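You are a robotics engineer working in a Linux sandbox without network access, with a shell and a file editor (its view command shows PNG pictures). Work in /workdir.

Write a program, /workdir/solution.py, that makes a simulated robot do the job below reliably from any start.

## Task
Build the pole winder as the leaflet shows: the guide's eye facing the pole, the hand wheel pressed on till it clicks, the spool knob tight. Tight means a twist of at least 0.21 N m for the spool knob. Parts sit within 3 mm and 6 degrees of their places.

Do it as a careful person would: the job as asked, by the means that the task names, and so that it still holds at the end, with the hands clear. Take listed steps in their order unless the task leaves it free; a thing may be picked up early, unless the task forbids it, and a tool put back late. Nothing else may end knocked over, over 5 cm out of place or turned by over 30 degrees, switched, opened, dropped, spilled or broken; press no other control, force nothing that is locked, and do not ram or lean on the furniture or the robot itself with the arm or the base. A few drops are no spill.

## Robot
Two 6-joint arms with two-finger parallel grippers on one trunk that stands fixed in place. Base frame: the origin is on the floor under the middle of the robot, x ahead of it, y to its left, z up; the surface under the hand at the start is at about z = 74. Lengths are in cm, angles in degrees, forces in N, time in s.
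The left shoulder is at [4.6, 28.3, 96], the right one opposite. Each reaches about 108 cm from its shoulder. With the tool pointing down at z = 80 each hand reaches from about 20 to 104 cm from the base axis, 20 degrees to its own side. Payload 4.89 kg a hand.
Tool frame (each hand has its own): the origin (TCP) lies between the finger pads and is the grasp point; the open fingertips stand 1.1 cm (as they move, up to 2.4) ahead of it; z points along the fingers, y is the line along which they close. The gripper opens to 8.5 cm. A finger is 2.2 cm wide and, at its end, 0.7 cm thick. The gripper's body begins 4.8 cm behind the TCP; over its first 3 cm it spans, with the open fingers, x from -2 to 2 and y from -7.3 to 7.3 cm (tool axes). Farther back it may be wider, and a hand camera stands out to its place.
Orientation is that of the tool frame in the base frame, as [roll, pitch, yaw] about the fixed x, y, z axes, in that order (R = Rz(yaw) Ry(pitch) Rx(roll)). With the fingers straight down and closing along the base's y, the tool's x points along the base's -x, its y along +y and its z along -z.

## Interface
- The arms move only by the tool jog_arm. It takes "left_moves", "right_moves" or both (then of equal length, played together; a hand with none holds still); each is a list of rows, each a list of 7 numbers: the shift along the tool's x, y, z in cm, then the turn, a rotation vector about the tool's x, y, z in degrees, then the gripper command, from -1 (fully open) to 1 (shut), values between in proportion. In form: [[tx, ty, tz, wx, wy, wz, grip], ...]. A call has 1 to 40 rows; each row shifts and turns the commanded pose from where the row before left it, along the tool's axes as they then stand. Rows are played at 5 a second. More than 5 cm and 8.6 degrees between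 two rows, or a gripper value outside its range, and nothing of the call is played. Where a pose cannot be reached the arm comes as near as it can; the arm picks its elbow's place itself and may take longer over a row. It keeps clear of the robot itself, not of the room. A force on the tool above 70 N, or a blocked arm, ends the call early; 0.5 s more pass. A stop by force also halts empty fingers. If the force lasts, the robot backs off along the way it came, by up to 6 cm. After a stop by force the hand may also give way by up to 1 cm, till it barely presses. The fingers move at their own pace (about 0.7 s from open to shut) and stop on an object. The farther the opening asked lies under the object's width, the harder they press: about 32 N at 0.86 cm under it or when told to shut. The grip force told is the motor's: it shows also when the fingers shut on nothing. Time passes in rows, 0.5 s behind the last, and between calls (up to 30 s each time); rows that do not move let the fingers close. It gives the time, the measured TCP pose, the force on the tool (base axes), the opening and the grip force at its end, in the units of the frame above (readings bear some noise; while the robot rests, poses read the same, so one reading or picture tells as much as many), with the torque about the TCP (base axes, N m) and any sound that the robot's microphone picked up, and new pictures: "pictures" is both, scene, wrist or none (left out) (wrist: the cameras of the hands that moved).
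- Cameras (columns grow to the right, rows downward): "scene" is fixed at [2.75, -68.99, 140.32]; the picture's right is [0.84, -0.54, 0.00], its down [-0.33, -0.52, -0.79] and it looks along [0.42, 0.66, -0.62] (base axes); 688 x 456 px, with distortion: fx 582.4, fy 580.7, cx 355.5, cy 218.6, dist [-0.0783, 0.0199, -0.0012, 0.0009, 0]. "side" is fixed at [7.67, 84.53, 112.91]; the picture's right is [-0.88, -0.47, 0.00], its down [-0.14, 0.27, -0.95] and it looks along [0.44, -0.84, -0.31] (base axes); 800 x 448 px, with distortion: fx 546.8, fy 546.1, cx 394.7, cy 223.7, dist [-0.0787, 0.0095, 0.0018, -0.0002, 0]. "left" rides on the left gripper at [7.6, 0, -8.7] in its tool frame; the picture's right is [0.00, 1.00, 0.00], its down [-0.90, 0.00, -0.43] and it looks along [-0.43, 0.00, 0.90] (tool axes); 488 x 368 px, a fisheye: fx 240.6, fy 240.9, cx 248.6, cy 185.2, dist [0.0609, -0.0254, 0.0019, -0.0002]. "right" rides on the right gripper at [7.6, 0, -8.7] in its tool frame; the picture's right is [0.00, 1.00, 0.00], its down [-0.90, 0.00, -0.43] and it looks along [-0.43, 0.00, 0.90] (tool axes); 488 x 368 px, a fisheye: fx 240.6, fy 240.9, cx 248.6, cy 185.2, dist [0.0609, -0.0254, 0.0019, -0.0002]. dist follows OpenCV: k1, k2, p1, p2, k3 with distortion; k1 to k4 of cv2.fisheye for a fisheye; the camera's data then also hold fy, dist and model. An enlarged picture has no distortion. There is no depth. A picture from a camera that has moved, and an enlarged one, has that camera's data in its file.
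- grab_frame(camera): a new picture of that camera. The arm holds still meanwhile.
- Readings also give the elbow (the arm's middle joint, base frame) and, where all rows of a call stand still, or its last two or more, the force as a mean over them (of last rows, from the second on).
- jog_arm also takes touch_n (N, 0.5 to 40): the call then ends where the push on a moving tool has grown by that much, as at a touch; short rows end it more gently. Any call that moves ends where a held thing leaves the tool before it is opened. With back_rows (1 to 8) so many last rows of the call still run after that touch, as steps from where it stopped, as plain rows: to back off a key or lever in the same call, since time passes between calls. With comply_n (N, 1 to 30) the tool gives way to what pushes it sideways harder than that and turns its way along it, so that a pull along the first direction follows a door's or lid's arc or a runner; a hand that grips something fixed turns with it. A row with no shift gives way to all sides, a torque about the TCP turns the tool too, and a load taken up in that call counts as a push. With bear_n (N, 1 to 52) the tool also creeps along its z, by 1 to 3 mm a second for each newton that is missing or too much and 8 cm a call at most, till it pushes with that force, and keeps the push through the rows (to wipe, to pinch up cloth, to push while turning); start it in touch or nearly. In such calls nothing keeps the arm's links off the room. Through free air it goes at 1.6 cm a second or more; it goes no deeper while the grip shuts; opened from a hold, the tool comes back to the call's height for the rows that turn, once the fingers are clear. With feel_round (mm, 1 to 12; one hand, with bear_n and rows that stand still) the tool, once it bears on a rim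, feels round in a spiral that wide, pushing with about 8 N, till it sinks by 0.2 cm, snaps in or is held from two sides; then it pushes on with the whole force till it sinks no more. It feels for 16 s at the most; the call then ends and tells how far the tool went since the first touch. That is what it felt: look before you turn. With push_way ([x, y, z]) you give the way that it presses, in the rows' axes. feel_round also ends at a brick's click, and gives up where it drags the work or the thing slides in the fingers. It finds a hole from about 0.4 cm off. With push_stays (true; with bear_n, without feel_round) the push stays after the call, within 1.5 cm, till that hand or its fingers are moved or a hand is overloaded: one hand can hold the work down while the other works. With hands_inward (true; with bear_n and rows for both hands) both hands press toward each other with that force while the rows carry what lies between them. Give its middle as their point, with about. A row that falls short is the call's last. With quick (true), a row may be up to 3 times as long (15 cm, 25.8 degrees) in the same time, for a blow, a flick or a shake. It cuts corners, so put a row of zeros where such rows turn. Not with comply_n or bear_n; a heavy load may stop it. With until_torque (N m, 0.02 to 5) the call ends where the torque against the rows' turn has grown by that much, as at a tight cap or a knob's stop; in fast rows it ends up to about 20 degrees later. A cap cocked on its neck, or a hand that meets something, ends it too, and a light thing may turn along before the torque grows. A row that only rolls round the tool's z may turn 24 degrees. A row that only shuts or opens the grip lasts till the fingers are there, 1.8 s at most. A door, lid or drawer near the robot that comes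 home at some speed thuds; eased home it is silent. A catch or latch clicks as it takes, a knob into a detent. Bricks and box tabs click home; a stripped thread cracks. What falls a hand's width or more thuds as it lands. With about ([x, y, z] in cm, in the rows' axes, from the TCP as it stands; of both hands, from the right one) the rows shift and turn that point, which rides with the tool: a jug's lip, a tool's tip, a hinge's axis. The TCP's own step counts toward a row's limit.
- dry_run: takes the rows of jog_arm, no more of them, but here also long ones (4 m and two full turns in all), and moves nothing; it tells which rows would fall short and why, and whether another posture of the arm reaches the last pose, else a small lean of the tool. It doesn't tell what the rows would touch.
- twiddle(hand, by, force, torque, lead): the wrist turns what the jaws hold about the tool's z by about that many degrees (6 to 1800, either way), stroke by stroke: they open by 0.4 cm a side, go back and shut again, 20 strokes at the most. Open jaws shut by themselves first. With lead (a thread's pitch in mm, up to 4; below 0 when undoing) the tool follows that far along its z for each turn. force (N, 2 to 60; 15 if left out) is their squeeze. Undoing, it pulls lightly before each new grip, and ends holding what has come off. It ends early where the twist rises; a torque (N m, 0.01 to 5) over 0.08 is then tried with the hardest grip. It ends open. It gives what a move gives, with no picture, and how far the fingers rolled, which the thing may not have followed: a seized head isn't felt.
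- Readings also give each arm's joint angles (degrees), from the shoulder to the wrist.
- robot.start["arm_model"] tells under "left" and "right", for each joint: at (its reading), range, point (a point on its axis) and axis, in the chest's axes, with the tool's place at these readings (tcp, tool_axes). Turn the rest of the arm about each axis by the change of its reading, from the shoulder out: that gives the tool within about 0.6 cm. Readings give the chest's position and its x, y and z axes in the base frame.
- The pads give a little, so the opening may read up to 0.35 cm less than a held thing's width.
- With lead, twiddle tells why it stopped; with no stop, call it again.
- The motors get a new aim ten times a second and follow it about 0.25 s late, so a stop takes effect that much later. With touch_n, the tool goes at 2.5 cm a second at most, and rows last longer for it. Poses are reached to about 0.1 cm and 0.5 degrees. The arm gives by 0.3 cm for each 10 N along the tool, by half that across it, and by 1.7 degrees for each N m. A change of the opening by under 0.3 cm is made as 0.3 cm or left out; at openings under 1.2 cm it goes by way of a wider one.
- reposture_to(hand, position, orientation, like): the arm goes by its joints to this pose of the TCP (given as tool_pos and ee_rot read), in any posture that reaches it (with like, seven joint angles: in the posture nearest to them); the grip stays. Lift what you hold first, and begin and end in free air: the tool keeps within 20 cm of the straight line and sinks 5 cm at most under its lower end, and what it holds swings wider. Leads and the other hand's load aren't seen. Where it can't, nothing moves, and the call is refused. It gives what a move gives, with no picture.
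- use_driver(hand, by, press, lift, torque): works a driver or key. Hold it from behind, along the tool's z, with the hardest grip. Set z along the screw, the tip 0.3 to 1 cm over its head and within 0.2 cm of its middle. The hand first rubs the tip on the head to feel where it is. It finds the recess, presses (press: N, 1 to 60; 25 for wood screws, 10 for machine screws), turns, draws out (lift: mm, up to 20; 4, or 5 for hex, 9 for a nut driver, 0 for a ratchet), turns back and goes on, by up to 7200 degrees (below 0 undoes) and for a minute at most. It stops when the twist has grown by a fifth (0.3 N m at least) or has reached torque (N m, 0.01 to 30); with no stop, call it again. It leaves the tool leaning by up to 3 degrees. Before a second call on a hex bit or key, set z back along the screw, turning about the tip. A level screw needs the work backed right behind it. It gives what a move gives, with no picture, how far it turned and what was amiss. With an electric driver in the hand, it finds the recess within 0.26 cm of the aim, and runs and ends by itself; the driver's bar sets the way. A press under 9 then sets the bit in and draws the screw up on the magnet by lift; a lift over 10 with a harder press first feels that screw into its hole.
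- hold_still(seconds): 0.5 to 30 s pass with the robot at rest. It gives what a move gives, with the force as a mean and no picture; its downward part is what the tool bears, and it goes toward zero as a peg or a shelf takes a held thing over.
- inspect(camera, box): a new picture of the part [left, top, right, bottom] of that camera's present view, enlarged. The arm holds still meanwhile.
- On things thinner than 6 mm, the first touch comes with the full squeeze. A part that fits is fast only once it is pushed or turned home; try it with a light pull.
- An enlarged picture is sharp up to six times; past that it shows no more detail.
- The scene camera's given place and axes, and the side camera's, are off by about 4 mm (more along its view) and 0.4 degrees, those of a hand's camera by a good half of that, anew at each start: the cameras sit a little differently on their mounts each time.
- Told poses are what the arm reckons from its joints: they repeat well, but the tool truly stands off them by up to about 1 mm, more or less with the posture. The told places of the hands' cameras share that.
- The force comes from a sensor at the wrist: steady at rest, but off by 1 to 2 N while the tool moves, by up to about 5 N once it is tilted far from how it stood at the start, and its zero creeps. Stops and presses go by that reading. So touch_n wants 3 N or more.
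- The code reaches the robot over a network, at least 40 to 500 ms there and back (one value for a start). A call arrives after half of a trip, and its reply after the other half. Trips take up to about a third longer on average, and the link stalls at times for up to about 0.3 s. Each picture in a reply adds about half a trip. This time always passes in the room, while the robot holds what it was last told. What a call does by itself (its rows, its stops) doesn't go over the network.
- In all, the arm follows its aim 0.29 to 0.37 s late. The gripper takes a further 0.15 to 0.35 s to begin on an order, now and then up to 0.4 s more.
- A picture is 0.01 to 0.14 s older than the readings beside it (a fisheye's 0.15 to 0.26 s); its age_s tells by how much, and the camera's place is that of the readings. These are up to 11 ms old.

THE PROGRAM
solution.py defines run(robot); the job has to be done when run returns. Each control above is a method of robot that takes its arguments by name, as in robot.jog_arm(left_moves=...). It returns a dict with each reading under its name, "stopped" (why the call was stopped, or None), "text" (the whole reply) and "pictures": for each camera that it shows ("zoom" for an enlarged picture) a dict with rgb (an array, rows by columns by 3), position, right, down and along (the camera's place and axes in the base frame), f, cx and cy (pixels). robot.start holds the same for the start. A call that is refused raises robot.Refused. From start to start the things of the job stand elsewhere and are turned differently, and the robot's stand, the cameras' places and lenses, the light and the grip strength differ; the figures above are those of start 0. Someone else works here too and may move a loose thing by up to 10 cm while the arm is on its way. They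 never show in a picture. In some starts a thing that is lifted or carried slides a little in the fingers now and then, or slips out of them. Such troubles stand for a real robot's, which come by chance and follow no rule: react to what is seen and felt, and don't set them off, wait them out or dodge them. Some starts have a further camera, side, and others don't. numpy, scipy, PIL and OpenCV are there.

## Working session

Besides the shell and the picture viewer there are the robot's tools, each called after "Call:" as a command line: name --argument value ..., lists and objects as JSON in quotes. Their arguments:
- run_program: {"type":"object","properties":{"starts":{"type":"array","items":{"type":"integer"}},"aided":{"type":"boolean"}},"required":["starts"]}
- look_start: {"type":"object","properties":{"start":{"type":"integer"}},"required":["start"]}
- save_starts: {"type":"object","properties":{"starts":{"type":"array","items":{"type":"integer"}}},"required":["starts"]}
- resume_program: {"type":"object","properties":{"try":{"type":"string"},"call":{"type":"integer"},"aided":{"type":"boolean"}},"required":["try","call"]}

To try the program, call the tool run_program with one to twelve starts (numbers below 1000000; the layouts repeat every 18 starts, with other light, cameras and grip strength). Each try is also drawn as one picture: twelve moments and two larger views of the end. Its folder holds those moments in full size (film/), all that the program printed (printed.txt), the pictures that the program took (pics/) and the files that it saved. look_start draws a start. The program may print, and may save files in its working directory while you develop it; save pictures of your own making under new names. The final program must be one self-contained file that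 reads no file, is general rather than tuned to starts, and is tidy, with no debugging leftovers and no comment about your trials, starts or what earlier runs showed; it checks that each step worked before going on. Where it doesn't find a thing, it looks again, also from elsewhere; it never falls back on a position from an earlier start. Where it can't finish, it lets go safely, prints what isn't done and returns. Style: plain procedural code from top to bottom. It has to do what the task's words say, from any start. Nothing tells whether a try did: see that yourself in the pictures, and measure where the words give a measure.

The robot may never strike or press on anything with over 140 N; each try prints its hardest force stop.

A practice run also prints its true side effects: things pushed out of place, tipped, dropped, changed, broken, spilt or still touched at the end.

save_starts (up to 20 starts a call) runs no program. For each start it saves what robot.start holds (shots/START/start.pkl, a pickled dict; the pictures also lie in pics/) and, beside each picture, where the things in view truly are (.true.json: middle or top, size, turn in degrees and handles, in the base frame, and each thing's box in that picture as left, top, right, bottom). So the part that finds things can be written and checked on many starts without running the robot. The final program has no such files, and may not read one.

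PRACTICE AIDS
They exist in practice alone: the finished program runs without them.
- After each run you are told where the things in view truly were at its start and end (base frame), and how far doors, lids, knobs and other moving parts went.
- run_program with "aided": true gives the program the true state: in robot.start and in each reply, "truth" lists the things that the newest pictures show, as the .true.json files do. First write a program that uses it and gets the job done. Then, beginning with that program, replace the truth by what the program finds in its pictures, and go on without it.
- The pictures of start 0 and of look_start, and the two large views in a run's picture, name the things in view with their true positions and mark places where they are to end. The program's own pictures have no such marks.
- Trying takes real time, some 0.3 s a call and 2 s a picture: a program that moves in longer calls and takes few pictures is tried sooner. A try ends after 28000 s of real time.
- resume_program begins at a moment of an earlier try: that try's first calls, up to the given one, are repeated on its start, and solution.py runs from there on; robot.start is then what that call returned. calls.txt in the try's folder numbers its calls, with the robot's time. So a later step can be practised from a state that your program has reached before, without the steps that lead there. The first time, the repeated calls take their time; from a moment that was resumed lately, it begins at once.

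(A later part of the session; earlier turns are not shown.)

```bash
cd /workdir && cat src/e_move.py src/f_world.py
```

```text
# ---------------------------------------------------------------- talking to the robot

link = {}       # "robot": the robot itself
reading = {}    # its newest readings
order = {}      # hand -> the gripper command in force
tare = {}       # hand -> the force that it read before it touched anything
sounds = []     # what the microphone has picked up
skew = {}       # hand -> by how many degrees its joints truly stand off their readings


def call(control, **arguments):
    reply = getattr(link["robot"], control)(**arguments)
    reading.update(reply)
    sounds.extend(reply.get("heard", "").replace(",", " ").split())
    return reply


def truly(hand, T, sign=1):
    """The true pose of a tool that the arm reckons to be at T; with sign -1, the other way round."""
    joints = joints_for(hand, T[None])
    return T if np.isnan(joints).any() else arm_at(hand, joints + sign * skew[hand])[0][0]


def tool(hand):
    T = pose(reading[hand + "_tool_pos"])
    T[:3, :3] = Rotation.from_euler("xyz", reading[hand + "_ee_rot"], degrees=True).as_matrix()
    return truly(hand, T)


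def opening(hand):
    return reading[hand + "_width"]


def between(A, B, share):
    """The pose this share of the way from A to B."""
    T = A @ pose(turn=share * turn_of(inverse(A) @ B))
    T[:3, 3] = A[:3, 3] + share * (B[:3, 3] - A[:3, 3])
    return T


def rows_through(hand, poses, step):
    """Rows that lead the tool from the first pose along the others at about step (cm a row), easing in and out."""
    poses = [truly(hand, T, -1) for T in poses]
    legs = [gap(a, b) for a, b in zip(poses, poses[1:])]
    marks = np.cumsum([0] + [max(far / step, turn / min(8, 4 * step), 1e-6) for far, turn in legs])
    count = int(np.ceil(marks[-1]))
    paces = np.array([0.3, 0.7] + [1.0] * (count - 2) + [0.7, 0.3] if count > 2 and step > 1 else [1.0] * count)
    rows, last = [], poses[0]
    for mark in np.cumsum(paces) / paces.sum() * marks[-1]:
        k = min(np.searchsorted(marks, mark), len(poses) - 1)
        here = between(poses[k - 1], poses[k], (mark - marks[k - 1]) / (marks[k] - marks[k - 1]))
        change = inverse(last) @ here
        rows.append([float(v) for v in (*change[:3, 3], *turn_of(change), order[hand])])
        last = here
    return rows


def still(hand, count):
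    return [[0.0] * 6 + [order[hand]]] * count


def play(hand, rows, **options):
    """Plays the rows; False if they were stopped."""
    return not any(call("jog_arm", **{hand + "_moves": rows[first:first + 40]}, **options)["stopped"]
                   for first in range(0, len(rows), 40))


def move(hand, poses, step=2.0, **options):
    """Leads the tool along the poses and lets it come to rest; False if it was stopped or fell short."""
    rows = rows_through(hand, [tool(hand), *poses], step) + still(hand, 3)
    return play(hand, rows, **options) and gap(tool(hand), poses[-1])[0] < 0.6


def order_opening(hand, width):
    order[hand] = float(np.clip(1 - 2 * width / WIDE_OPEN, -1, 1))


def set_opening(hand, width):
    order_opening(hand, width)
    play(hand, still(hand, 4))


# ---------------------------------------------------------------- what is known of the table

PARTS = ("upright 1", "upright 2", "pan", "bearing 1", "bearing 2", "pole", "keeper 1", "keeper 2",
         "wheel", "pad", "spool", "knob", "guide")      # in the order of the leaflet
TO_FASTEN = ("wheel", "knob")

things = {}     # name -> pose, of everything that has been found and is not in a hand
fitted = []     # the names of the parts that are home
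fastened = []   # the names of the parts that have clicked or come tight
held = {}       # hand -> the "name" of what it holds, its "width" and its "seat", which is its pose in the tool frame
last_seen = {}  # name -> where a part was when it got out of sight
mount = {}      # hand -> how its camera truly stands off the told place
level = {"board": 74 + BOARD_THICK}

STANDING = (1, 1, 0.01, 0.05, 0.05, 10)
ROLLING = (1, 1, 0.2, 0.3, 0.3, 10)
ANY_WAY = (1, 1, 0.5, 10, 10, 10)
LEANING_ON = (1, 1, 1, 20, 20, 20)
RESTING = (1, 1, 0.01, 3, 3, 10)

# Changes of pose that leave much of a thing's outline as it was.
LOOKALIKES = {"base": [pose(y * Y, yaw * Z) for y in (0, 2 * POLE_LINE) for yaw in (0, 180)],
              "pole": [pose(turn=FLAT), pose(turn=OVER)]}


def kind_of(name):
    return name.split()[0]


def shape_named(name):
    return SHAPES[kind_of(name)]


def middle_of(name):
    return apply(things[name], shape_named(name)["middle"])


def others_than(*names):
    return [(shape_named(name)["solids"], T) for name, T in things.items() if name not in (*names, "board")]


def overlaps(shape, T, others):
    """Whether the shape at this pose would be inside one of the others."""
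    inner = apply(T, 0.8 * shape["skin"][:, :3] + 0.2 * shape["middle"])
    return any((distance(apply(inverse(P), inner), solids) < 0.05).mean() > 0.15 for solids, P in others)


def is_over(name, T, point, margin=0.0):
    """Whether a point is over the base or the board, which lies at T."""
    return np.all(np.abs((point - T[:3, 3]) @ T[:3, :2]) < SHAPES[name]["size"][:2] / 2 + margin)


def around(point, radius):
    """Points of a level ring about the point."""
    return point + radius * ring(0.2, 0)[:, :3] / 0.2


def floor_at(point):
    if is_over("base", things["base"], point):
        return level["board"] + BASE_TOP
    return level["board"] - (0 if is_over("board", things["board"], point) else BOARD_THICK)


def coverage(shape, T, pics):
    """The share of the shape that lies in the free view of the pictures."""
    return np.any([unblocked(pic, apply(T, shape["edges"][:, :3]), ()) for pic in pics], axis=0).mean()


def lyings(kind, fallen):
    """The poses, but for shifts and turns on the level, in which a kind of thing may lie, with their spreads."""
    shape, board, table = SHAPES[kind], level["board"], level["board"] - BOARD_THICK
    if kind == "pole":
        return [(resting(shape, ON_BACK, board + up), ROLLING) for up in ((0.45, -0.2) if fallen else (0.45,))]
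    if kind == "leaflet":
        return [(resting(shape, LEAFLET_LEAN * X, table), (1, 1, 0.1, 1, 1, 5))]
    if fallen:
        floors = (board, table, board + BASE_TOP)
        return [(resting(shape, turn, floor), ANY_WAY) for turn in shape["usual"] + shape["fallen"] for floor in floors]
    return [(resting(shape, turn, board), STANDING) if turn == FLAT else (resting(shape, turn, table), ANY_WAY)
            for turn in shape["usual"]]


def afloat(name, T):
    """By how much a part at this pose would float over the table, the board and the base; below zero if sunk."""
    points = apply(T, shape_named(name)["edges"][:, :3])
    clear = [distance(apply(inverse(things[under]), points), SHAPES[under]["solids"]) for under in ("board", "base")]
    return np.min([*clear, points[:, 2] - level["board"] + BOARD_THICK])


def settled(name, T, pics):
    """The pose fitted anew at the height at which the part would rest, if it is not far off that."""
    for _ in range(2):
        if name != "pole" and 0.08 < abs(afloat(name, T)) < 0.6:
            T = fit(shape_named(name), shifted(T, -afloat(name, T) * Z), pics, RESTING, COARSE, others_than(name))
    return T


def may_lie(name, T, fallen):
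    """Whether a thing may be found so. As laid out, all is on the board, and askew only on the board's edge;
    a fallen part rests on something before the leaflet."""
    if "board" not in things:
        return name == "base" or is_over("board", T, middle_of("base"), -4)
    if name == "leaflet":
        return angle(T[:3, 1] * [1, 1, 0], things["board"][:3, 1]) < 30
    board, points = things["board"], apply(T, shape_named(name)["edges"][::5, :3])
    middle = points.mean(0)
    if fallen:
        rests = name == "pole" or abs(points[:, 2].min() - floor_at(middle)) < 1.2
        x, y, _ = apply(inverse(board), middle)
        return rests and y < (21 if abs(x) < 32 else 35)
    is_level = np.abs(T[2, :3]).max() > 0.99
    return is_over("board", board, middle, 3) and (is_level or not is_over("board", board, middle, -2.5))


def belief(name, T, pics):
    """How well the pictures and the way it would rest bear out that a thing is at this pose."""
    shape = shape_named(name)
    match = quality(shape, T, pics, others_than(name)) * min(1.25 * coverage(shape, T, pics), 1)
    if name not in PARTS or name == "pole":
        return match
    is_unlikely, over = name not in last_seen and T[2, 2] < 0.5, afloat(name, T)
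    return match - 0.1 * is_unlikely - 0.4 * np.clip(abs(over) - 0.2, 0, 0.3) - 0.3 * (over < -0.9)


def rough_poses(name, lying, pics, middle, radius, fallen):
    """Shifts and turns of lying at which the pictures show something of the thing's outline and colour."""
    shape, others = shape_named(name), others_than(name)
    rough = (T for T in scan(shape, lying, pics, middle, radius) if may_lie(name, T, fallen))
    return (T for T in islice(rough, 100 if fallen else 300)
            if colour_share(shape, T, pics) > 0.3 and not overlaps(shape, T, others))


def leanings(kind, floors):
    """The poses, but for shifts and turns on the level, in which a fallen part may lean on something."""
    shape = SHAPES[kind]
    return [resting(shape, turn_of(pose(turn=tilt * X) @ pose(turn=swing * Z)), floor)
            for tilt, floor in product(np.arange(0, 181, 22.5), floors)
            for swing in np.linspace(0, shape["spin"], int(shape["spin"] * np.sin(np.radians(tilt)) / 22) + 1, False)]


def candidates(name, pics, middle, radius, fallen=False, guesses=()):
    """(belief, pose) of the places within radius of middle where the pictures may show this thing, the best first."""
    shape, others = shape_named(name), others_than(name)
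    fits = [fit(shape, T, pics, ANY_WAY, COARSE, others) for T in guesses if fallen and name != "pole"]
    for lying, spread in lyings(kind_of(name), fallen) if pics else ():
        rough = islice(rough_poses(name, lying, pics, middle, radius, fallen), 50)
        fits += [fit(shape, T @ alike, pics, spread, COARSE, others)
                 for T in likeliest(shape, rough, pics, others, 3 if fallen else 5)
                 for alike in LOOKALIKES.get(name, [np.eye(4)])]
    found = [(belief(name, T, pics), T) for T in fits]
    if pics and fallen and radius < 25 and name != "pole" and all(match < SURE for match, _ in found):
        floors = {level["board"], min(floor_at(point) for point in around(middle, radius))}
        rough = [T for lying in leanings(kind_of(name), floors)
                 for T in islice(rough_poses(name, lying, pics, middle, radius, fallen), 5)]
        fits = [fit(shape, T, pics, LEANING_ON, WIDE, others) for T in likeliest(shape, rough, pics, others, 40)]
        found += [(belief(name, T, pics), T) for T in fits]
    return sorted(found, key=lambda candidate: -candidate[0])


def note(name, T):
    """Notes a thing's pose; what is fitted to the base goes along with it."""
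    if name == "base" and name in things:
        for part in fitted:
            things[part] = T @ inverse(things[name]) @ things[part]
    things[name] = T


def true_camera(pic):
    return truly(pic["hand"], pic["told"] @ inverse(CAMERA)) @ CAMERA @ mount[pic["hand"]]


def calibrate(pics):
    """Fits the base's pose, the cameras' mounts and the joints' skews to pictures of the base from several sides."""
    shape, first = SHAPES["base"], things["base"]
    spread = np.array([1, 1, 0.15, 3] + ([0.3, 0.3, 0.4, 0.3, 0.3, 0.3] + [0.1] * 6) * 2)
    change = np.zeros(len(spread))

    def adopt(x):
        things["base"] = first @ pose(x[:3], x[3] * Z)
        for hand, own in zip(HANDS, x[4:].reshape(2, 12)):
            mount[hand], skew[hand] = pose(own[:3], own[3:6]), own[6:]
        for pic in pics:
            pic["T"] = true_camera(pic)

    def residual(x):
        adopt(x * spread)
        return np.concatenate([x] + [0.2 * misfit(match, things["base"]) for match in matches])

    matches, nearby = [], [shifted(first, by) for by in product((0, -0.4, 0.4), repeat=3)]
    for pic in pics:
        alone, _ = best_fit(shape, likeliest(shape, nearby, [pic], (), 3), [pic], (0.5,) * 6, ())
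        matches += matches_in([pic], shape, alone, 0.1)
    for reach in (0.3, 0.2, 0.15, 0.1, 0.1, 0.08, 0.08, 0.08):
        change = least_squares(residual, change, 1)
        adopt(change * spread)
        matches = matches_in(pics, shape, things["base"], reach)
    level["board"] = things["base"][2, 3]
    return quality(shape, things["base"], pics)
```

```bash
cd /workdir && cat src/i_hands.py
```

```text
# ---------------------------------------------------------------- taking parts

def nearest_likeness(name, T, to):
    return min(T @ likenesses(kind_of(name)), key=lambda like: gap(like, to)[1])


def last_look(hand, name):
    """Notes a part's pose more exactly from where the hand is; gives the quality of the match."""
    shape, was = shape_named(name), things[name]
    pics = [picture(hand, points_of(name, was, 1.0))]
    lies_level = np.abs(was[2, :3]).max() > 0.998
    spread = ROLLING if name == "pole" else STANDING if lies_level else (0.3, 0.3, 0.1, 4, 4, 10)
    starts = [was, *islice(scan(shape, shifted(was, middle_of(name) * [-1, -1, 0]), pics, middle_of(name), 1.5), 2)]
    T, match = best_fit(shape, starts, pics, spread, others_than(name))
    things[name] = nearest_likeness(name, T, was)
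    return match


def holds(hand, width):
    return -0.6 < opening(hand) - width < 0.35 and reading[hand + "_gripper_force"] > 1.5


def let_go(hand, width):
    """Opens the fingers a little and draws the hand back along them."""
    held.pop(hand, None)
    set_opening(hand, width + SLACK)
    move(hand, [tool(hand) @ pose(-RETREAT * Z)], 1.5)


def close_on(hand, grasp, width, soft=False):
    """Leads the open hand in along its fingers and shuts it; False, and back out, if it doesn't hold that width."""
    if move(hand, [grasp @ pose(-4 * Z)], 2.0, touch_n=10) and move(hand, [grasp], 0.4, touch_n=7):
        set_opening(hand, width - 0.5 if soft else 0)
        if soft:
            play(hand, still(hand, 4))      # its giving way can end the first call before the fingers are there
        if holds(hand, width):
            return True
    let_go(hand, width)
    return False


def take(name, plan, good_match):
    """Picks a part up as planned; False if it isn't where it was noted or doesn't come into the fingers."""
    hand, width, grip = plan["hand"], plan["width"], plan["take"] @ plan["grip"]
    near = middle_of(name)
    order_opening(hand, width + SLACK)
    if not travel(hand, things[name] @ grip @ pose(-HOVER * Z)):
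        return False
    if last_look(hand, name) < good_match:
        search(name, near)
        return False
    grasp = things[name] @ grip
    if not has_room(hand, [grasp], width + SLACK, name) or not close_on(hand, grasp, width, soft=name == "pad"):
        return False
    held[hand] = dict(name=name, width=width, seat=inverse(plan["grip"]))
    del things[name]
    move(hand, [shifted(grasp, 1.0 * Z), shifted(grasp, 6.0 * Z)], 1.5)
    return not has_lost(hand)


def steady(hand, name):
    """Takes hold of a part that is to stay where it is."""
    cost, turns = access(hand, name, things[name], lift=0, retreat=RETREAT)
    grips, widths, costs = grips_of(kind_of(name))
    k = np.argmin(cost + costs)
    grasp = things[name] @ turns[k] @ grips[k]
    order_opening(hand, widths[k] + SLACK)
    return np.isfinite(cost[k]) and travel(hand, grasp @ pose(-RETREAT * Z)) and close_on(hand, grasp, widths[k])


def in_hand(hand):
    return tool(hand) @ held[hand]["seat"]


def has_lost(hand):
    """Whether the held part has left the fingers; if so, the hand draws back and the spot is noted."""
    if holds(hand, held[hand]["width"]):
        return False
    last_seen[held[hand]["name"]] = np.array([*in_hand(hand)[:2, 3], level["board"]])
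    let_go(hand, held[hand]["width"])
    return True


# ---------------------------------------------------------------- seeing parts at their places
# A place is a dict: the "support" that takes the part, the part's "pose" in the support's frame, and the "depth"
# by which it slides in, against the support's z, to get there.

IN_FINGERS = (0.5, 0.1, 0.5, 0.07, 8, 0.07)
PLAY = 0.45     # how far a fitted part can at most shift in its place
HALF_LENGTH = {"pan": 8.5 * X, "pole": UPRIGHT_AT * Z}


def aim(place, out=0.0):
    """The pose of a part that stands out so far from its place."""
    return things[place["support"]] @ pose(out * Z) @ place["pose"]


def way_out(place):
    return things[place["support"]][:3, 2]


def refit(name, pics, spread, screens=(), starts=()):
    """Brings a thing's pose up to date; False if the pictures don't show it near where it was."""
    T, match = best_fit(shape_named(name), [things[name], *starts], pics, spread, [*others_than(name), *screens])
    if match > CONVINCING:
        note(name, T)
    return match > CONVINCING


def pictures_of(points, hands):
    """Pictures of the points from where these hands are, and last a wide one of the base."""
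    return [picture(hand, points) for hand in hands] + [picture(hands[-1], points_of("base", things["base"]))]


def sight_support(support, pics, screens):
    """Brings the poses of the base and of a support up to date, and shifts each picture's camera so that it sees
    the support just there; False if the base doesn't show."""
    if support == "board":
        return True
    base = things["base"]
    moved = scan(SHAPES["base"], pose(base[2, 3] * Z), pics[-1:], base[:3, 3], 11)
    starts = [min(T, T @ pose(turn=180 * Z), key=lambda T: gap(T, base)[1]) for T in islice(moved, 2)]
    if not refit("base", pics, STANDING, screens, starts):
        return False
    if support != "base":
        was = things[support]
        play_ends = [was @ pose(s * 0.3 * Z) for s in SIDES if support == "pole"]
        refit(support, pics, (0.15, 0.15, 0.01, 0.02, 0.02, 0.02), screens, play_ends)
        if gap(things[support], aim(place_of(support)))[0] > PLAY:
            things[support] = was
    for pic in pics:
        seen = fit(shape_named(support), things[support], [pic], (0.1,) * 3 + (0.01,) * 3, FINE,
                   [*others_than(support), *screens])
        pic["T"] = things[support] @ inverse(seen) @ pic["T"]
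    return True


def sight_held(hand, pics, least_gain=-1.0):
    """Brings the held part's seat in the fingers up to date: it may have slid or turned there. The seat stays as
    it is unless another matches the pictures better by least_gain."""
    shape, others, seat = shape_named(held[hand]["name"]), others_than(), held[hand]["seat"]

    def fitting(T):
        T = fit(shape, T, pics, IN_FINGERS, COARSE + FINE, others, tool(hand))
        far, turn = gap(T @ pose(shape["middle"]), in_hand(hand) @ pose(shape["middle"]))
        return np.mean([quality(shape, T, [pic], others) for pic in pics]) - 0.04 * far - 0.0015 * turn, T

    fits = [fitting(in_hand(hand))]
    if fits[0][0] < 0.78 - max(least_gain, 0):
        slides = [x for x in np.arange(-4.9, 5, 0.7) if abs(x) < shape["size"].max() / 2]
        slips = [pose(1.5 * Z, turn * Y) @ pose((x, 0, z - 1.5))
                 for turn, x, z in product(range(-30, 31, 10), slides, np.arange(-0.7, 2.2, 0.7))]
        middle = apply(seat, shape["middle"])
        slips += [pose(middle, s * turn * Y) @ pose(-middle) for s in SIDES for turn in range(45, 106, 15)]
        fits += [fitting(T) for T in likeliest(shape, tool(hand) @ np.array(slips) @ seat, pics, others, 6)]
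    match, seen = max(fits, key=lambda candidate: candidate[0])
    if match > fits[0][0] + least_gain:
        held[hand]["seat"] = inverse(tool(hand)) @ fitting(seen)[1]


def pan_by_rails(place, pics):
    """The pan's pose, of those that its rails allow: level between them, or with one end on a rail."""
    shape, others = SHAPES["pan"], others_than("pan")
    slope = np.degrees(RAIL_HEIGHT / shape["size"][0])
    starts = [aim(place) @ pose(s * 0.08 * X) for s in SIDES]
    starts += [aim(place, RAIL_HEIGHT / 2) @ pose(s * x * X, -s * slope * Y) for s in SIDES for x in (0.2, 0.35, 0.5)]
    fits = [fit(shape, T, pics, (0.1, 0.1, 0.05, 0.5, 0.2, 0.5), FINE[1:], others, T) for T in starts]
    return max(fits, key=lambda T: quality(shape, T, pics, others, 0.05))


def sight_placed(name, place, pics):
    """Notes a part that stands at its place or a little off it; False if the pictures don't show it there."""
    shape = shape_named(name)
    sight_support(place["support"], pics, [(shape["solids"], aim(place))])
    starts = [aim(place, out) for out in np.arange(0.7, place["depth"], 0.7)]
    if name in HALF_LENGTH:
        starts += [aim(place, 0.4) @ pose(s * by * unit(HALF_LENGTH[name])) for s in SIDES for by in (0.7, 1.4, 2.1)]
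    things[name] = aim(place)
    if not refit(name, pics, (0.3, 0.3, 0.3, 3, 3, 3), (), starts):
        del things[name]
        return False
    far, turn = gap(things[name], aim(place))
    if name == "pan" and far < 0.6 and turn < 4.5:
        things[name] = pan_by_rails(place, pics)
    return True


def offset(name, place):
    """How far a part stands out of its place, how far beside it, and by how many degrees it is turned."""
    T, goal = things[name], aim(place)
    x, y, z = (T - goal)[:3, 3] @ things[place["support"]][:3, :3]
    return z, np.hypot(x, y), gap(T, goal)[1] if shape_named(name)["spin"] else angle(T[:3, 2], goal[:3, 2])


def is_askew(name, place):
    """Whether an end of one of the long parts stands off its place."""
    ends = np.outer(SIDES, HALF_LENGTH.get(name, 0 * X))
    return np.linalg.norm(apply(things[name], ends) - apply(aim(place), ends), axis=1).max() > 0.4


# ---------------------------------------------------------------- putting parts in

KNOB_TWIST = 0.21       # N m, the least that counts as tight
THREAD_PITCH = 1.25     # mm
THREAD_LENGTH = 0.65    # cm, by which the knob is screwed down
LET_FALL = {"pad": 2.0}     # how far over its place a part is let go, for the hand to stay clear of the pole


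def load(hand):
    """The force on the tool that comes of its touching something."""
    return np.array(reading[hand + "_wrist_force"]) - tare[hand]


def unload(hand, way):
    """Draws back along way until the tool hardly presses."""
    for _ in range(3):
        if load(hand) @ way > 4:
            move(hand, [shifted(tool(hand), 0.035 * (load(hand) @ way - 1) * way)], 0.15)


def slide_in(hand, goal, way, depth):
    """Leads the held part in against way; False if it won't go home. Where it binds, the hand gives way to the side;
    where it bears on the rim, the hand feels round for the fit."""
    def at(out):
        return shifted(goal, out * way) @ inverse(held[hand]["seat"])

    def left_to_go():
        return (in_hand(hand) - goal)[:3, 3] @ way

    def is_over_with():
        return left_to_go() < 0.15 or not holds(hand, held[hand]["width"])

    move(hand, [at(depth + STAND_OFF / 2), at(depth + 0.35)], 0.6, touch_n=10)
    for _ in range(4):
        out = left_to_go()
        stops = [tool(hand), at(max(out - 0.8, 0.3)), at(0.3), at(-0.3)] if out > 0.3 else [tool(hand), at(-0.3)]
        legs = [rows_through(hand, [a, b], step) for a, b, step in zip(stops, stops[1:], (0.12, 0.4, 0.12))]
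        play(hand, sum(legs, []) + still(hand, 2), touch_n=8)
        out = left_to_go()
        for _ in range(8):
            if is_over_with() or load(hand) @ way > 12 or left_to_go() < out - 0.5:
                break
            aside = load(hand) - (load(hand) @ way) * way
            move(hand, [shifted(tool(hand), 0.02 * aside * (np.linalg.norm(aside) > 1.5) - 0.15 * way)], 0.1)
        if is_over_with():
            break
        unload(hand, way)
        if left_to_go() > out - 0.2:
            if left_to_go() < 0.45 and held[hand]["name"] != "pan":
                break
            play(hand, still(hand, 5), bear_n=12, feel_round=3, push_way=[float(v) for v in -way @ tool(hand)[:3, :3]])
            unload(hand, way)
            if left_to_go() > out - 0.2:
                break
        goal = shifted(in_hand(hand), -left_to_go() * way)
    is_home = left_to_go() < 0.45
    unload(hand, way)
    return is_home


def press(hand, way):
    """Pushes against way, a little harder each time, till something clicks; False if nothing does."""
    for _ in range(10):
        if "snap" not in sounds and load(hand) @ way < 35:
            play(hand, rows_through(hand, [tool(hand), shifted(tool(hand), -0.25 * way)], 0.1) + still(hand, 2))
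    unload(hand, way)
    return "snap" in sounds


def press_wheel_on(hand, goal, way, depth):
    """Slides the wheel onto the pole, which the other hand holds, and presses it home: as it is held or, if it
    slides in the fingers, with their tips. False if it doesn't click."""
    helper = other_hand(hand)
    if not steady(helper, "pole"):
        return False
    width = opening(helper)
    sounds.clear()
    if slide_in(hand, goal, way, depth) and not press(hand, way):
        let_go(hand, held[hand]["width"])
        set_opening(hand, 0)
        tip = min(apply(tool(hand), [(s * 1.1, 0, fingertip(0.5)) for s in SIDES]), key=lambda point: point @ way)
        on_face = shifted(tool(hand), apply(goal, SHAPES["wheel"]["size"] * Z) - tip)
        move(hand, [shifted(on_face, 1.2 * way)], 0.5, touch_n=8)
        move(hand, [shifted(on_face, -0.5 * way)], 0.15, touch_n=5)
        press(hand, way)
    let_go(helper, width)
    return "snap" in sounds


def screw_knob_on(hand, goal, way, depth):
    """Sets the knob on its post and turns it down till it is tight; False, with the knob taken off again, if it
    binds early or doesn't come tight."""
    if not slide_in(hand, shifted(goal, THREAD_LENGTH * way), way, depth - THREAD_LENGTH):
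        return False
    rolled, whole_way = 0, 3600 * THREAD_LENGTH / THREAD_PITCH
    for margin in (1.55, 1.55, 1.55, 1.25):
        reply = call("twiddle", hand=hand, by=900, torque=margin * KNOB_TWIST, lead=THREAD_PITCH)
        rolled += reply["fingers rolled"]
        if reply["stopped"]:
            break
    if "twist" in (reply["stopped"] or "") and rolled > 0.8 * whole_way:
        return True
    for _ in range(2 + int(rolled / 700)):
        if call("twiddle", hand=hand, by=-700, lead=-THREAD_PITCH)["stopped"]:
            break
    set_opening(hand, 0)
    return False


def insert(hand, place):
    """Puts the held part into its place in the way that its kind asks for; False if it won't go home."""
    name, depth = held[hand]["name"], place["depth"]
    tare[hand] = np.array(reading[hand + "_wrist_force"])
    if place["support"] == "board":
        for out, step in ((0.8, 0.5), (-0.3, 0.12)):
            move(hand, [aim(place, out) @ inverse(held[hand]["seat"])], step, touch_n=5)
        return True
    if name not in TO_FASTEN:
        over = LET_FALL.get(name, 0)
        return slide_in(hand, aim(place, over), way_out(place), depth - over)
    if (press_wheel_on if name == "wheel" else screw_knob_on)(hand, aim(place), way_out(place), depth):
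        fastened.append(name)
    return name in fastened


def can_set_at(hand, place):
    """Whether the hand, as it holds the part now, can set it at this place and open there."""
    over = 0 if place["support"] == "board" else LET_FALL.get(held[hand]["name"], 0)
    tools = [aim(place, out) @ inverse(held[hand]["seat"]) for out in (over + 0.1, place["depth"] + STAND_OFF)]
    return has_room(hand, tools, held[hand]["width"] + 0.8)


def go_before(hand, place):
    """Brings the held part to where it waits before its place; False if it doesn't get there. The last stretch is
    straight, and begins with a look at how the part sits in the fingers."""
    def waiting(farther):
        return aim(place, place["depth"] + STAND_OFF + farther) @ inverse(held[hand]["seat"])

    out = (tool(hand) - waiting(0))[:3, 3] @ way_out(place)
    far, turn = gap(tool(hand), waiting(out))
    if far > 1.5 or turn > 15 or not -5 < out < 10:
        stretch = np.array([waiting(farther) for farther in range(1, 10)])
        out = np.cumprod(np.isfinite(pose_costs(hand, stretch, carried_by(hand), obstacles(hand)))).sum()
        if not travel(hand, waiting(out)):
            return False
        sight_held(hand, [picture(hand, points_of(held[hand]["name"], in_hand(hand), 1.5))], 0.12)
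    if not has_room(hand, [waiting(out), waiting(0)], held[hand]["width"]):
        return False
    return move(hand, [waiting(max(out, 0)), waiting(0)], 0.5, touch_n=10)


def put(hand, place):
    """Carries the held part to its place, puts it in and lets go; False if it is still held, was lost or isn't seen."""
    name, width, helper = held[hand]["name"], held[hand]["width"], other_hand(hand)
    views = []
    for _ in range(5):
        arrived = go_before(hand, place)
        if has_lost(hand):
            return False
        if not arrived:
            park(helper)
            continue
        meant = aim(place)
        site = np.vstack([points_of(name, meant, 1.5), points_of(name, in_hand(hand), 1.0)])
        hands = [hand]
        if take_view(helper, site, 30, [dict(T=tool(hand) @ CAMERA), *views], points_of(name, in_hand(hand))):
            hands.append(helper)
        pics = pictures_of(site, hands)
        views.append(pics[-1])
        if not sight_support(place["support"], pics, [(shape_named(name)["solids"], in_hand(hand))]):
            continue
        sight_held(hand, pics[:len(hands)])
        if gap(aim(place), meant)[0] > 1.5:
            continue
        if not can_set_at(hand, place):
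            park(helper)
            hands = [hand]
        if has_lost(hand) or not can_set_at(hand, place):
            return False
        if insert(hand, place) or hand not in held or not holds(hand, width):
            let_go(hand, width)
            last_seen[name] = aim(place)[:3, 3]
            return sight_placed(name, place, pictures_of(points_of(name, aim(place), 2.0), hands))
    go_before(hand, place)
    return False


def slide_off_rail(name):
    """Slides a part that rests on a rail toward its low side, so that it can drop in."""
    axes = things["base"][:3, :2].T
    downhill = max([*axes, *-axes], key=lambda axis: axis @ things[name][:3, 2])
    for hand in sorted(HANDS, key=lambda hand: -side_of(hand) * middle_of(name)[1]):
        park(other_hand(hand))
        if steady(hand, name):
            move(hand, [shifted(tool(hand), 0.45 * downhill)], 0.1, touch_n=4)
            let_go(hand, opening(hand))
            return


def on_board_at(T):
    return dict(support="board", pose=inverse(things["board"]) @ T, depth=1.0)


def put_aside(hand):
    """Sets the held part down on a free spot of the board: squarely if it can, or else just as it is held."""
    name = held[hand]["name"]
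    park(other_hand(hand))
    spots = list(spare_places(name, tool(hand)[:3, 3]))
    places = (on_board_at(T @ turn) for T in spots for turn in likenesses(kind_of(name)))
    for place in islice(filter(lambda place: can_set_at(hand, place), places), 3):
        put(hand, place)
        if hand not in held:
            return
    for T in spots[:7]:
        if travel(hand, shifted(tool(hand), (T - in_hand(hand))[:3, 3] + 8 * Z)):
            break
    move(hand, [shifted(tool(hand), (level["board"] - tool(hand)[2, 3]) * Z)], 0.5, touch_n=5)
    last_seen[name] = in_hand(hand)[:3, 3]
    let_go(hand, held[hand]["width"])
```

```bash
cd /workdir && cat src/h_look.py src/j_job.py
```

```text
# ---------------------------------------------------------------- moving about and looking

def travel(hand, goal):
    """Brings the tool to the goal round everything known; False if it didn't get there."""
    poses = route(hand, goal)
    return poses is not None and move(hand, list(poses), 4.5)


def park(hand):
    """Takes a hand up and out to its side."""
    spots = [(44, 48), (44, 43), (34, 38), (52, 38), (34, 34), (34, 30)]
    goals = np.array([pose((x, side_of(hand) * y, 112), 180 * Y) for x, y in spots])
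    costs = pose_costs(hand, goals, carried_by(hand), obstacles(hand)) + 0.5 * np.arange(len(goals))
    goals = goals[np.argsort(costs)[:np.isfinite(costs).sum()]]
    for _ in range(2):
        if any(gap(tool(hand), goal)[0] < 3 or travel(hand, goal) for goal in goals):
            return
        move(hand, [shifted(tool(hand), np.clip(112 - tool(hand)[2, 3], 0, 8) * Z)], touch_n=15)


def camera_pose(pic):
    u, _, v = np.linalg.svd(np.column_stack([pic["right"], pic["down"], pic["along"]]))
    T = pose(pic["position"])
    T[:3, :3] = u @ v
    return T


def picture(hand, points):
    """An enlarged picture, from where the hand's camera is, that takes in these points."""
    lens = link["robot"].start["pictures"][hand]
    v = apply(inverse(tool(hand) @ CAMERA), points)
    aside = np.linalg.norm(v[:, :2], axis=1, keepdims=True) + 1e-9
    off = np.arctan2(aside, v[:, 2:])
    pixels = [lens["cx"], lens["cy"]] + lens["f"] * off * (1 + lens["dist"][0] * off ** 2) * v[:, :2] / aside
    size = np.array(lens["rgb"].shape[1::-1]) - 1
    low, high = np.clip([pixels.min(0), pixels.max(0)], 0, size)
    half = np.clip((high - low).max() / 2 + 5, 42, 140)
    middle = np.clip((low + high) / 2, half, size - half)
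    pic = call("inspect", camera=hand, box=[int(p) for p in (*(middle - half), *(middle + half))])["pictures"]["zoom"]
    pic.update(hand=hand, told=camera_pose(pic), fingers=[(hand_solids(opening(h)), tool(h)) for h in HANDS])
    pic["T"] = true_camera(pic)
    return pic


def points_of(name, T, margin=0.0):
    """Points that span a thing at this pose, with a margin."""
    shape = shape_named(name)
    points = apply(T, shape["skin"][::1 + len(shape["skin"]) // 40, :3])
    corners = apply(T, shape["middle"] + (shape["size"] / 2 + margin) * list(product(SIDES, repeat=3)))
    return np.vstack([points, corners]) if margin else points


def take_view(hand, points, far, earlier, subject, lowest=0):
    """Aims the hand's camera at the points from far off, from a new side that shows the subject; False if it can't.
    The hand stays higher than lowest."""
    middle = (points.min(0) + points.max(0)) / 2
    screens = [(hand_solids(opening(other_hand(hand))), tool(other_hand(hand))), *others_than()]
    tools, costs = [], []
    for tilt, azimuth in [(0, 0), *product((18, 36, 52), range(0, 360, 30))]:
        view = pose(middle, azimuth * Z) @ pose(turn=(180 - tilt) * Y) @ pose(-far * Z)
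        unseen = np.any([hidden(apply(inverse(T), subject), apply(inverse(T), view[:3, 3]), solids)
                         for solids, T in screens], axis=0).mean() if len(subject) else 0
        alike = [np.exp(-(angle(pic["T"][:3, 3] - middle, -view[:3, 2]) / 40) ** 2) for pic in earlier]
        for roll in range(0, 360, 45):
            tools.append(view @ pose(turn=roll * Z) @ pose(turn=8 * Y) @ pose(-CAMERA[:3, 3]))
            costs.append(4 * unseen + 3 * sum(alike) + (tilt / 60) ** 2 + gap(tool(hand), tools[-1])[1] / 300)
    below = np.array([box(SLATE, (25, 300), 300, (-1, lowest))]), np.eye(4)
    costs = costs + pose_costs(hand, np.array(tools), carried_by(hand), [*obstacles(hand), below], 3.0)
    return any(travel(hand, tools[k]) for k in np.argsort(costs)[:8] if np.isfinite(costs[k]))


def look(hand, points, far, earlier=()):
    """Pictures (one or none) of the points from a new side, and from higher than any loose part."""
    subject = around(points.mean(0) + Z, 1.5) if np.ptp(points[:, 0]) < 20 else ()
    return [picture(hand, points)] if take_view(hand, points, far, earlier, subject, level["board"] + 12) else []


def look_over(spot, radius, far, earlier=()):
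    """Pictures (one or none) of the table about a spot, by the nearer hand that is free."""
    for hand in sorted(set(HANDS) - set(held), key=lambda hand: -side_of(hand) * spot[1]):
        if other_hand(hand) not in held:
            park(other_hand(hand))
        pics = look(hand, around(spot, radius), far, earlier)
        if pics:
            return pics
    return []


def two_looks(spot, radius, far):
    first = look_over(spot, radius, far)
    return first + look_over(spot, radius, far, first)


def detect(name, pics, middle, radius, fallen=False):
    """Notes where the pictures show a thing, after a closer look if they leave doubt; False if they don't show it."""
    shape, checked = shape_named(name), []
    for match, T in candidates(name, pics, middle, radius, fallen):
        spot, views = apply(T, shape["middle"]), pics
        if match < FAINT or len(checked) == 4:
            break
        if any(np.linalg.norm(spot - other) < 3 for other in checked):
            continue
        checked.append(spot)
        if match < (1 if fallen else CLEAR):
            views = two_looks(spot, shape["size"].max() / 2 + 3, 32)
            match, T = [*candidates(name, views, spot, 3, fallen, [T]), (0, T)][0]
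        if match > (CLEAR + CONVINCING) / 2:
            note(name, settled(name, T, views) if fallen else T)
            return True
    return False


def board_spots():
    return apply(things["board"], [(x, 0, 2) for x in (-32, -11, 11, 32)])


def find_board(pics):
    """Looks about the base for the board, adding to the pictures; False if it doesn't show."""
    for x, y in ((28, 0), (-28, 0), (36, 12), (-36, 12), (36, -12), (-36, -12)):
        pics += look_over(apply(things["base"], (x, y, 0)), 23, 50)
        found = candidates("board", pics, middle_of("base"), 40) if x < 0 else []
        if found and found[0][0] > CLEAR:
            break
    if not found or found[0][0] < FAINT:
        return False
    board = found[0][1]
    things["board"] = board if board[:2, 1] @ board[:2, 3] > 0 else board @ pose(turn=180 * Z)
    return True


def find_base_and_board():
    """Looks about for the base and the board and calibrates both arms on the base; gives the pictures."""
    pics = []
    for spot in ((56, 14), (56, -14), (86, 14), (86, -14), (45, 42), (45, -42), (85, 45), (85, -45)):
        pics += look_over(np.array([*spot, level["board"]]), 23, 50)
        if detect("base", pics, (65, 0), np.array([50, 65])):
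            break
    if "base" not in things or not find_board(pics):
        return None
    close = []
    for hand in HANDS:
        park(other_hand(hand))
        own = []
        for _ in range(6):
            own += look(hand, around(apply(things["base"], BASE_TOP * Z), 14.5), 36, own)
        close += own
    things["base"] = [*candidates("base", close[::2], middle_of("base"), 12), (0, things["base"])][0][1]
    calibrate(close)
    for pic in pics:
        pic["T"] = true_camera(pic)
    things["board"][2, 3] = level["board"]
    things["board"] = fit(SHAPES["board"], things["board"], pics, STANDING, COARSE)
    return pics + close


def survey():
    """Finds the base, the board and the loose parts; False without base and board."""
    pics = find_base_and_board()
    if pics is None:
        return False
    wanted = ("pole", "upright 1", "upright 2", "spool", "wheel", "keeper 1", "keeper 2", "pan", "bearing 1",
              "bearing 2", "pad", "knob", "guide")
    views = [[] for _ in board_spots()]
    for _ in range(3):
        for spot, earlier in zip(board_spots(), views):
            earlier += look_over(spot, 19, 40, earlier)
        for name in wanted:
            if name not in things:
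                detect(name, pics + sum(views, []), middle_of("board"), 52)
            if name == "pole" and name in things and "rest" not in things:
                x, y, _ = things["pole"][:3, 2]
                things["rest"] = pose((*things["pole"][:2, 3], level["board"]), np.degrees(np.arctan2(y, x)) * Z)
        if all(name in things for name in wanted):
            break
    return True


def tell_pole_ends():
    """Looks closely at both ends of the pole, and notes it with its collar at the end that shows one."""
    both, collar = [things["pole"], things["pole"] @ pose(turn=OVER)], SHAPES["collar"]
    pics = [pic for T in both for pic in look_over(apply(T, COLLAR * Z), 7, 28)]
    fits = [fit(SHAPES["pole"], T, pics, ROLLING, COARSE, others_than("pole")) for T in both]
    things["pole"] = max(fits, key=lambda T: quality(collar, T, pics, others_than()))


def search(name, near):
    """Looks for a part that is not where it was: near that place, then all over the board."""
    things.pop(name, None)
    pics = two_looks(near, 16, 36)
    if detect(name, pics, near, 20, fallen=True):
        return True
    for y in (0, 9, -9):
        for spot in sorted(board_spots() + y * things["board"][:3, 1], key=lambda spot: np.linalg.norm(spot - near)):
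            pics += look_over(spot, 21, 44, pics[-1:] if y else ())
        if detect(name, pics, middle_of("board"), 58, fallen=True):
            return True
    return False


def find_knocked(name):
    """Looks whether the loose parts about a fallen one still lie as they did, and for those that don't."""
    spot = middle_of(name)
    about = [part for part in PARTS if part in things and part not in (name, "pole", *fitted)
             and np.linalg.norm(middle_of(part) - spot) < 14]
    pics = two_looks(spot, 16, 36) if about else []
    for part in about if pics else ():
        last_seen[part] = middle_of(part)
        things[part] = fit(shape_named(part), things[part], pics, STANDING, COARSE, others_than(part))
        if belief(part, things[part], pics) < CLEAR:
            del things[part]
    for part in about:
        if part not in things:
            detect(part, pics, last_seen[part], 12, fallen=True)


def find_leaflet():
    pics = [pic for x in (-18, 0, 18) for pic in look_over(apply(things["board"], (x, 25, 8)), 24, 45)]
    found = candidates("leaflet", pics, apply(things["board"], (0, 28, 0)), 16)
    if found and found[0][0] > CONVINCING:
        things["leaflet"] = found[0][1]


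# ---------------------------------------------------------------- the job

def place_of(name):
    """A part's place in the winder."""
    kind, number = kind_of(name), name[-1]
    if kind == "pole":
        first, second = (apply(inverse(things["base"]) @ things[f"bearing {k}"], SHAFT_SEAT * Z) for k in (1, 2))
        return dict(support="base", pose=pose((first + second) / 2, 90 * np.cross(Z, unit(second - first))), depth=3.0)
    support, at, mouth = {
        "upright": ("base", (UPRIGHT_AT if number == "2" else -UPRIGHT_AT, POLE_LINE, SOCKET_FLOOR), BASE_TOP),
        "pan": ("base", (0, POLE_LINE, BASE_TOP), RAILS[1]),
        "bearing": (f"upright {number}", (0, 0, NOTCH), PRONG_TOP),
        "keeper": (f"upright {number}", (0, 0, PRONG_TOP), 10.78),
        "wheel": ("pole", (0, 0, COLLAR), SHAFT_END),
        "pad": ("base", (*POST_AT, BASE_TOP), POST_TOP),
        "spool": ("base", (*POST_AT, 3.55), POST_TOP),
        "knob": ("base", (*POST_AT, 9.04), POST_TOP),
        "guide": ("base", (*GUIDE_AT, SOCKET_FLOOR), BASE_TOP)}[kind]
    return dict(support=support, pose=pose(at), depth=mouth - at[2])


def find_again(name):
    """Looks for a part afresh: in its place, if it was last seen there, or else wherever it lies."""
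    place = place_of(name)
    near = last_seen.get(name, middle_of("base"))
    if np.linalg.norm((near - aim(place)[:3, 3])[:2]) < 4:
        pics = two_looks(aim(place)[:3, 3], max(shape_named(name)["size"].max() / 2, 6), 30)
        pics += look_over(middle_of("base"), 17, 36)
        if sight_placed(name, place, pics):
            return True
    if not search(name, near):
        return False
    find_knocked(name)
    return True


def plan_for(name, odd=False):
    """Parks both hands and plans the next carry of a part; None if there is no way."""
    for hand in HANDS:
        park(hand)
    place = place_of(name)
    goal, way = aim(place, LET_FALL.get(name, 0)), way_out(place)
    hands = HANDS if name != "wheel" else ["left" if np.cross(goal[:3, 3], way)[2] > 0 else "right"]
    return plan_carry(name, goal, way, place["depth"], hands, odd)


def plan_after_looking(name):
    """Looks again at a part that seems out of reach, and at what is in the way, and plans with every grip."""
    if "leaflet" not in things and apply(inverse(things["board"]), middle_of(name))[1] > 8:
        find_leaflet()
    last_seen[name] = middle_of(name)
    return plan_for(name, odd=True) or (plan_for(name, odd=True) if find_again(name) else None)


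def bring(name, good_match):
    """Takes a part and puts it into its place or, on the way there, onto a spare one; False if there is no way."""
    if name == "pole":
        tell_pole_ends()
    plan = plan_for(name) or plan_after_looking(name)
    if plan and take(name, plan, good_match):
        place = on_board_at(plan["spare"]) if "spare" in plan else place_of(name)
        put(plan["hand"], dict(place, pose=place["pose"] @ plan["put"]))
        if plan["hand"] in held:
            put_aside(plan["hand"])
    return plan is not None


def state_of(name):
    """Whether a part is "home", "part way" in, "loose" or, if it isn't noted, "unseen"."""
    if name not in things:
        return "unseen"
    place = place_of(name)
    things[name] = nearest_likeness(name, things[name], aim(place))
    out, beside, turn = offset(name, place)
    if name in fastened and np.hypot(out, beside) < 1.2 and turn < 10:
        return "home"
    if name not in TO_FASTEN and np.hypot(out, beside) < 0.3 and turn < 5 and not is_askew(name, place):
        return "home"
    return "part way" if -1 < out < place["depth"] and beside < 0.6 else "loose"


def fit_part(name):
    """Brings one part to its place in the winder, in several goes if need be; False if it can't."""
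    for go in range(8):
        if name == "pan" and state_of(name) == "part way":
            slide_off_rail(name)
        if state_of(name) in ("unseen", "part way") and not find_again(name):
            return False
        if state_of(name) == "home":
            fitted.append(name)
            if name == "pole":
                things[name] = aim(place_of(name))      # its bearings tell its line better than its outline does
            return True
        is_stuck = name in fastened or name == "wheel" and state_of(name) == "part way"
        if is_stuck or go == 7 or not bring(name, (SURE, CONVINCING)[go % 2]):
            return False


def build():
    for hand in HANDS:
        move(hand, [shifted(tool(hand), max(110 - tool(hand)[2, 3], 0) * Z)], 4.0)
    for name in PARTS if survey() else ():
        if not fit_part(name):
            break


def finish():
    """Sets down what a hand still holds, and takes both hands clear."""
    for hand in list(held):
        put_aside(hand)
    for hand in HANDS:
        if reading[hand + "_gripper_force"] > 1.5:
            let_go(hand, opening(hand))
        park(hand)


def run(robot):
    link["robot"] = robot
    reading.update(robot.start)
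    for hand in HANDS:
        order[hand], mount[hand], skew[hand] = -1.0, np.eye(4), np.zeros(6)
    for stage in (build, finish):
        try:
            stage()
        except robot.Refused as refusal:
            print("The robot refused:", refusal)
    missing = [name for name in PARTS if name not in fitted]
    print("Not done: " + ", ".join(missing) if missing else "The pole winder is built.")
```

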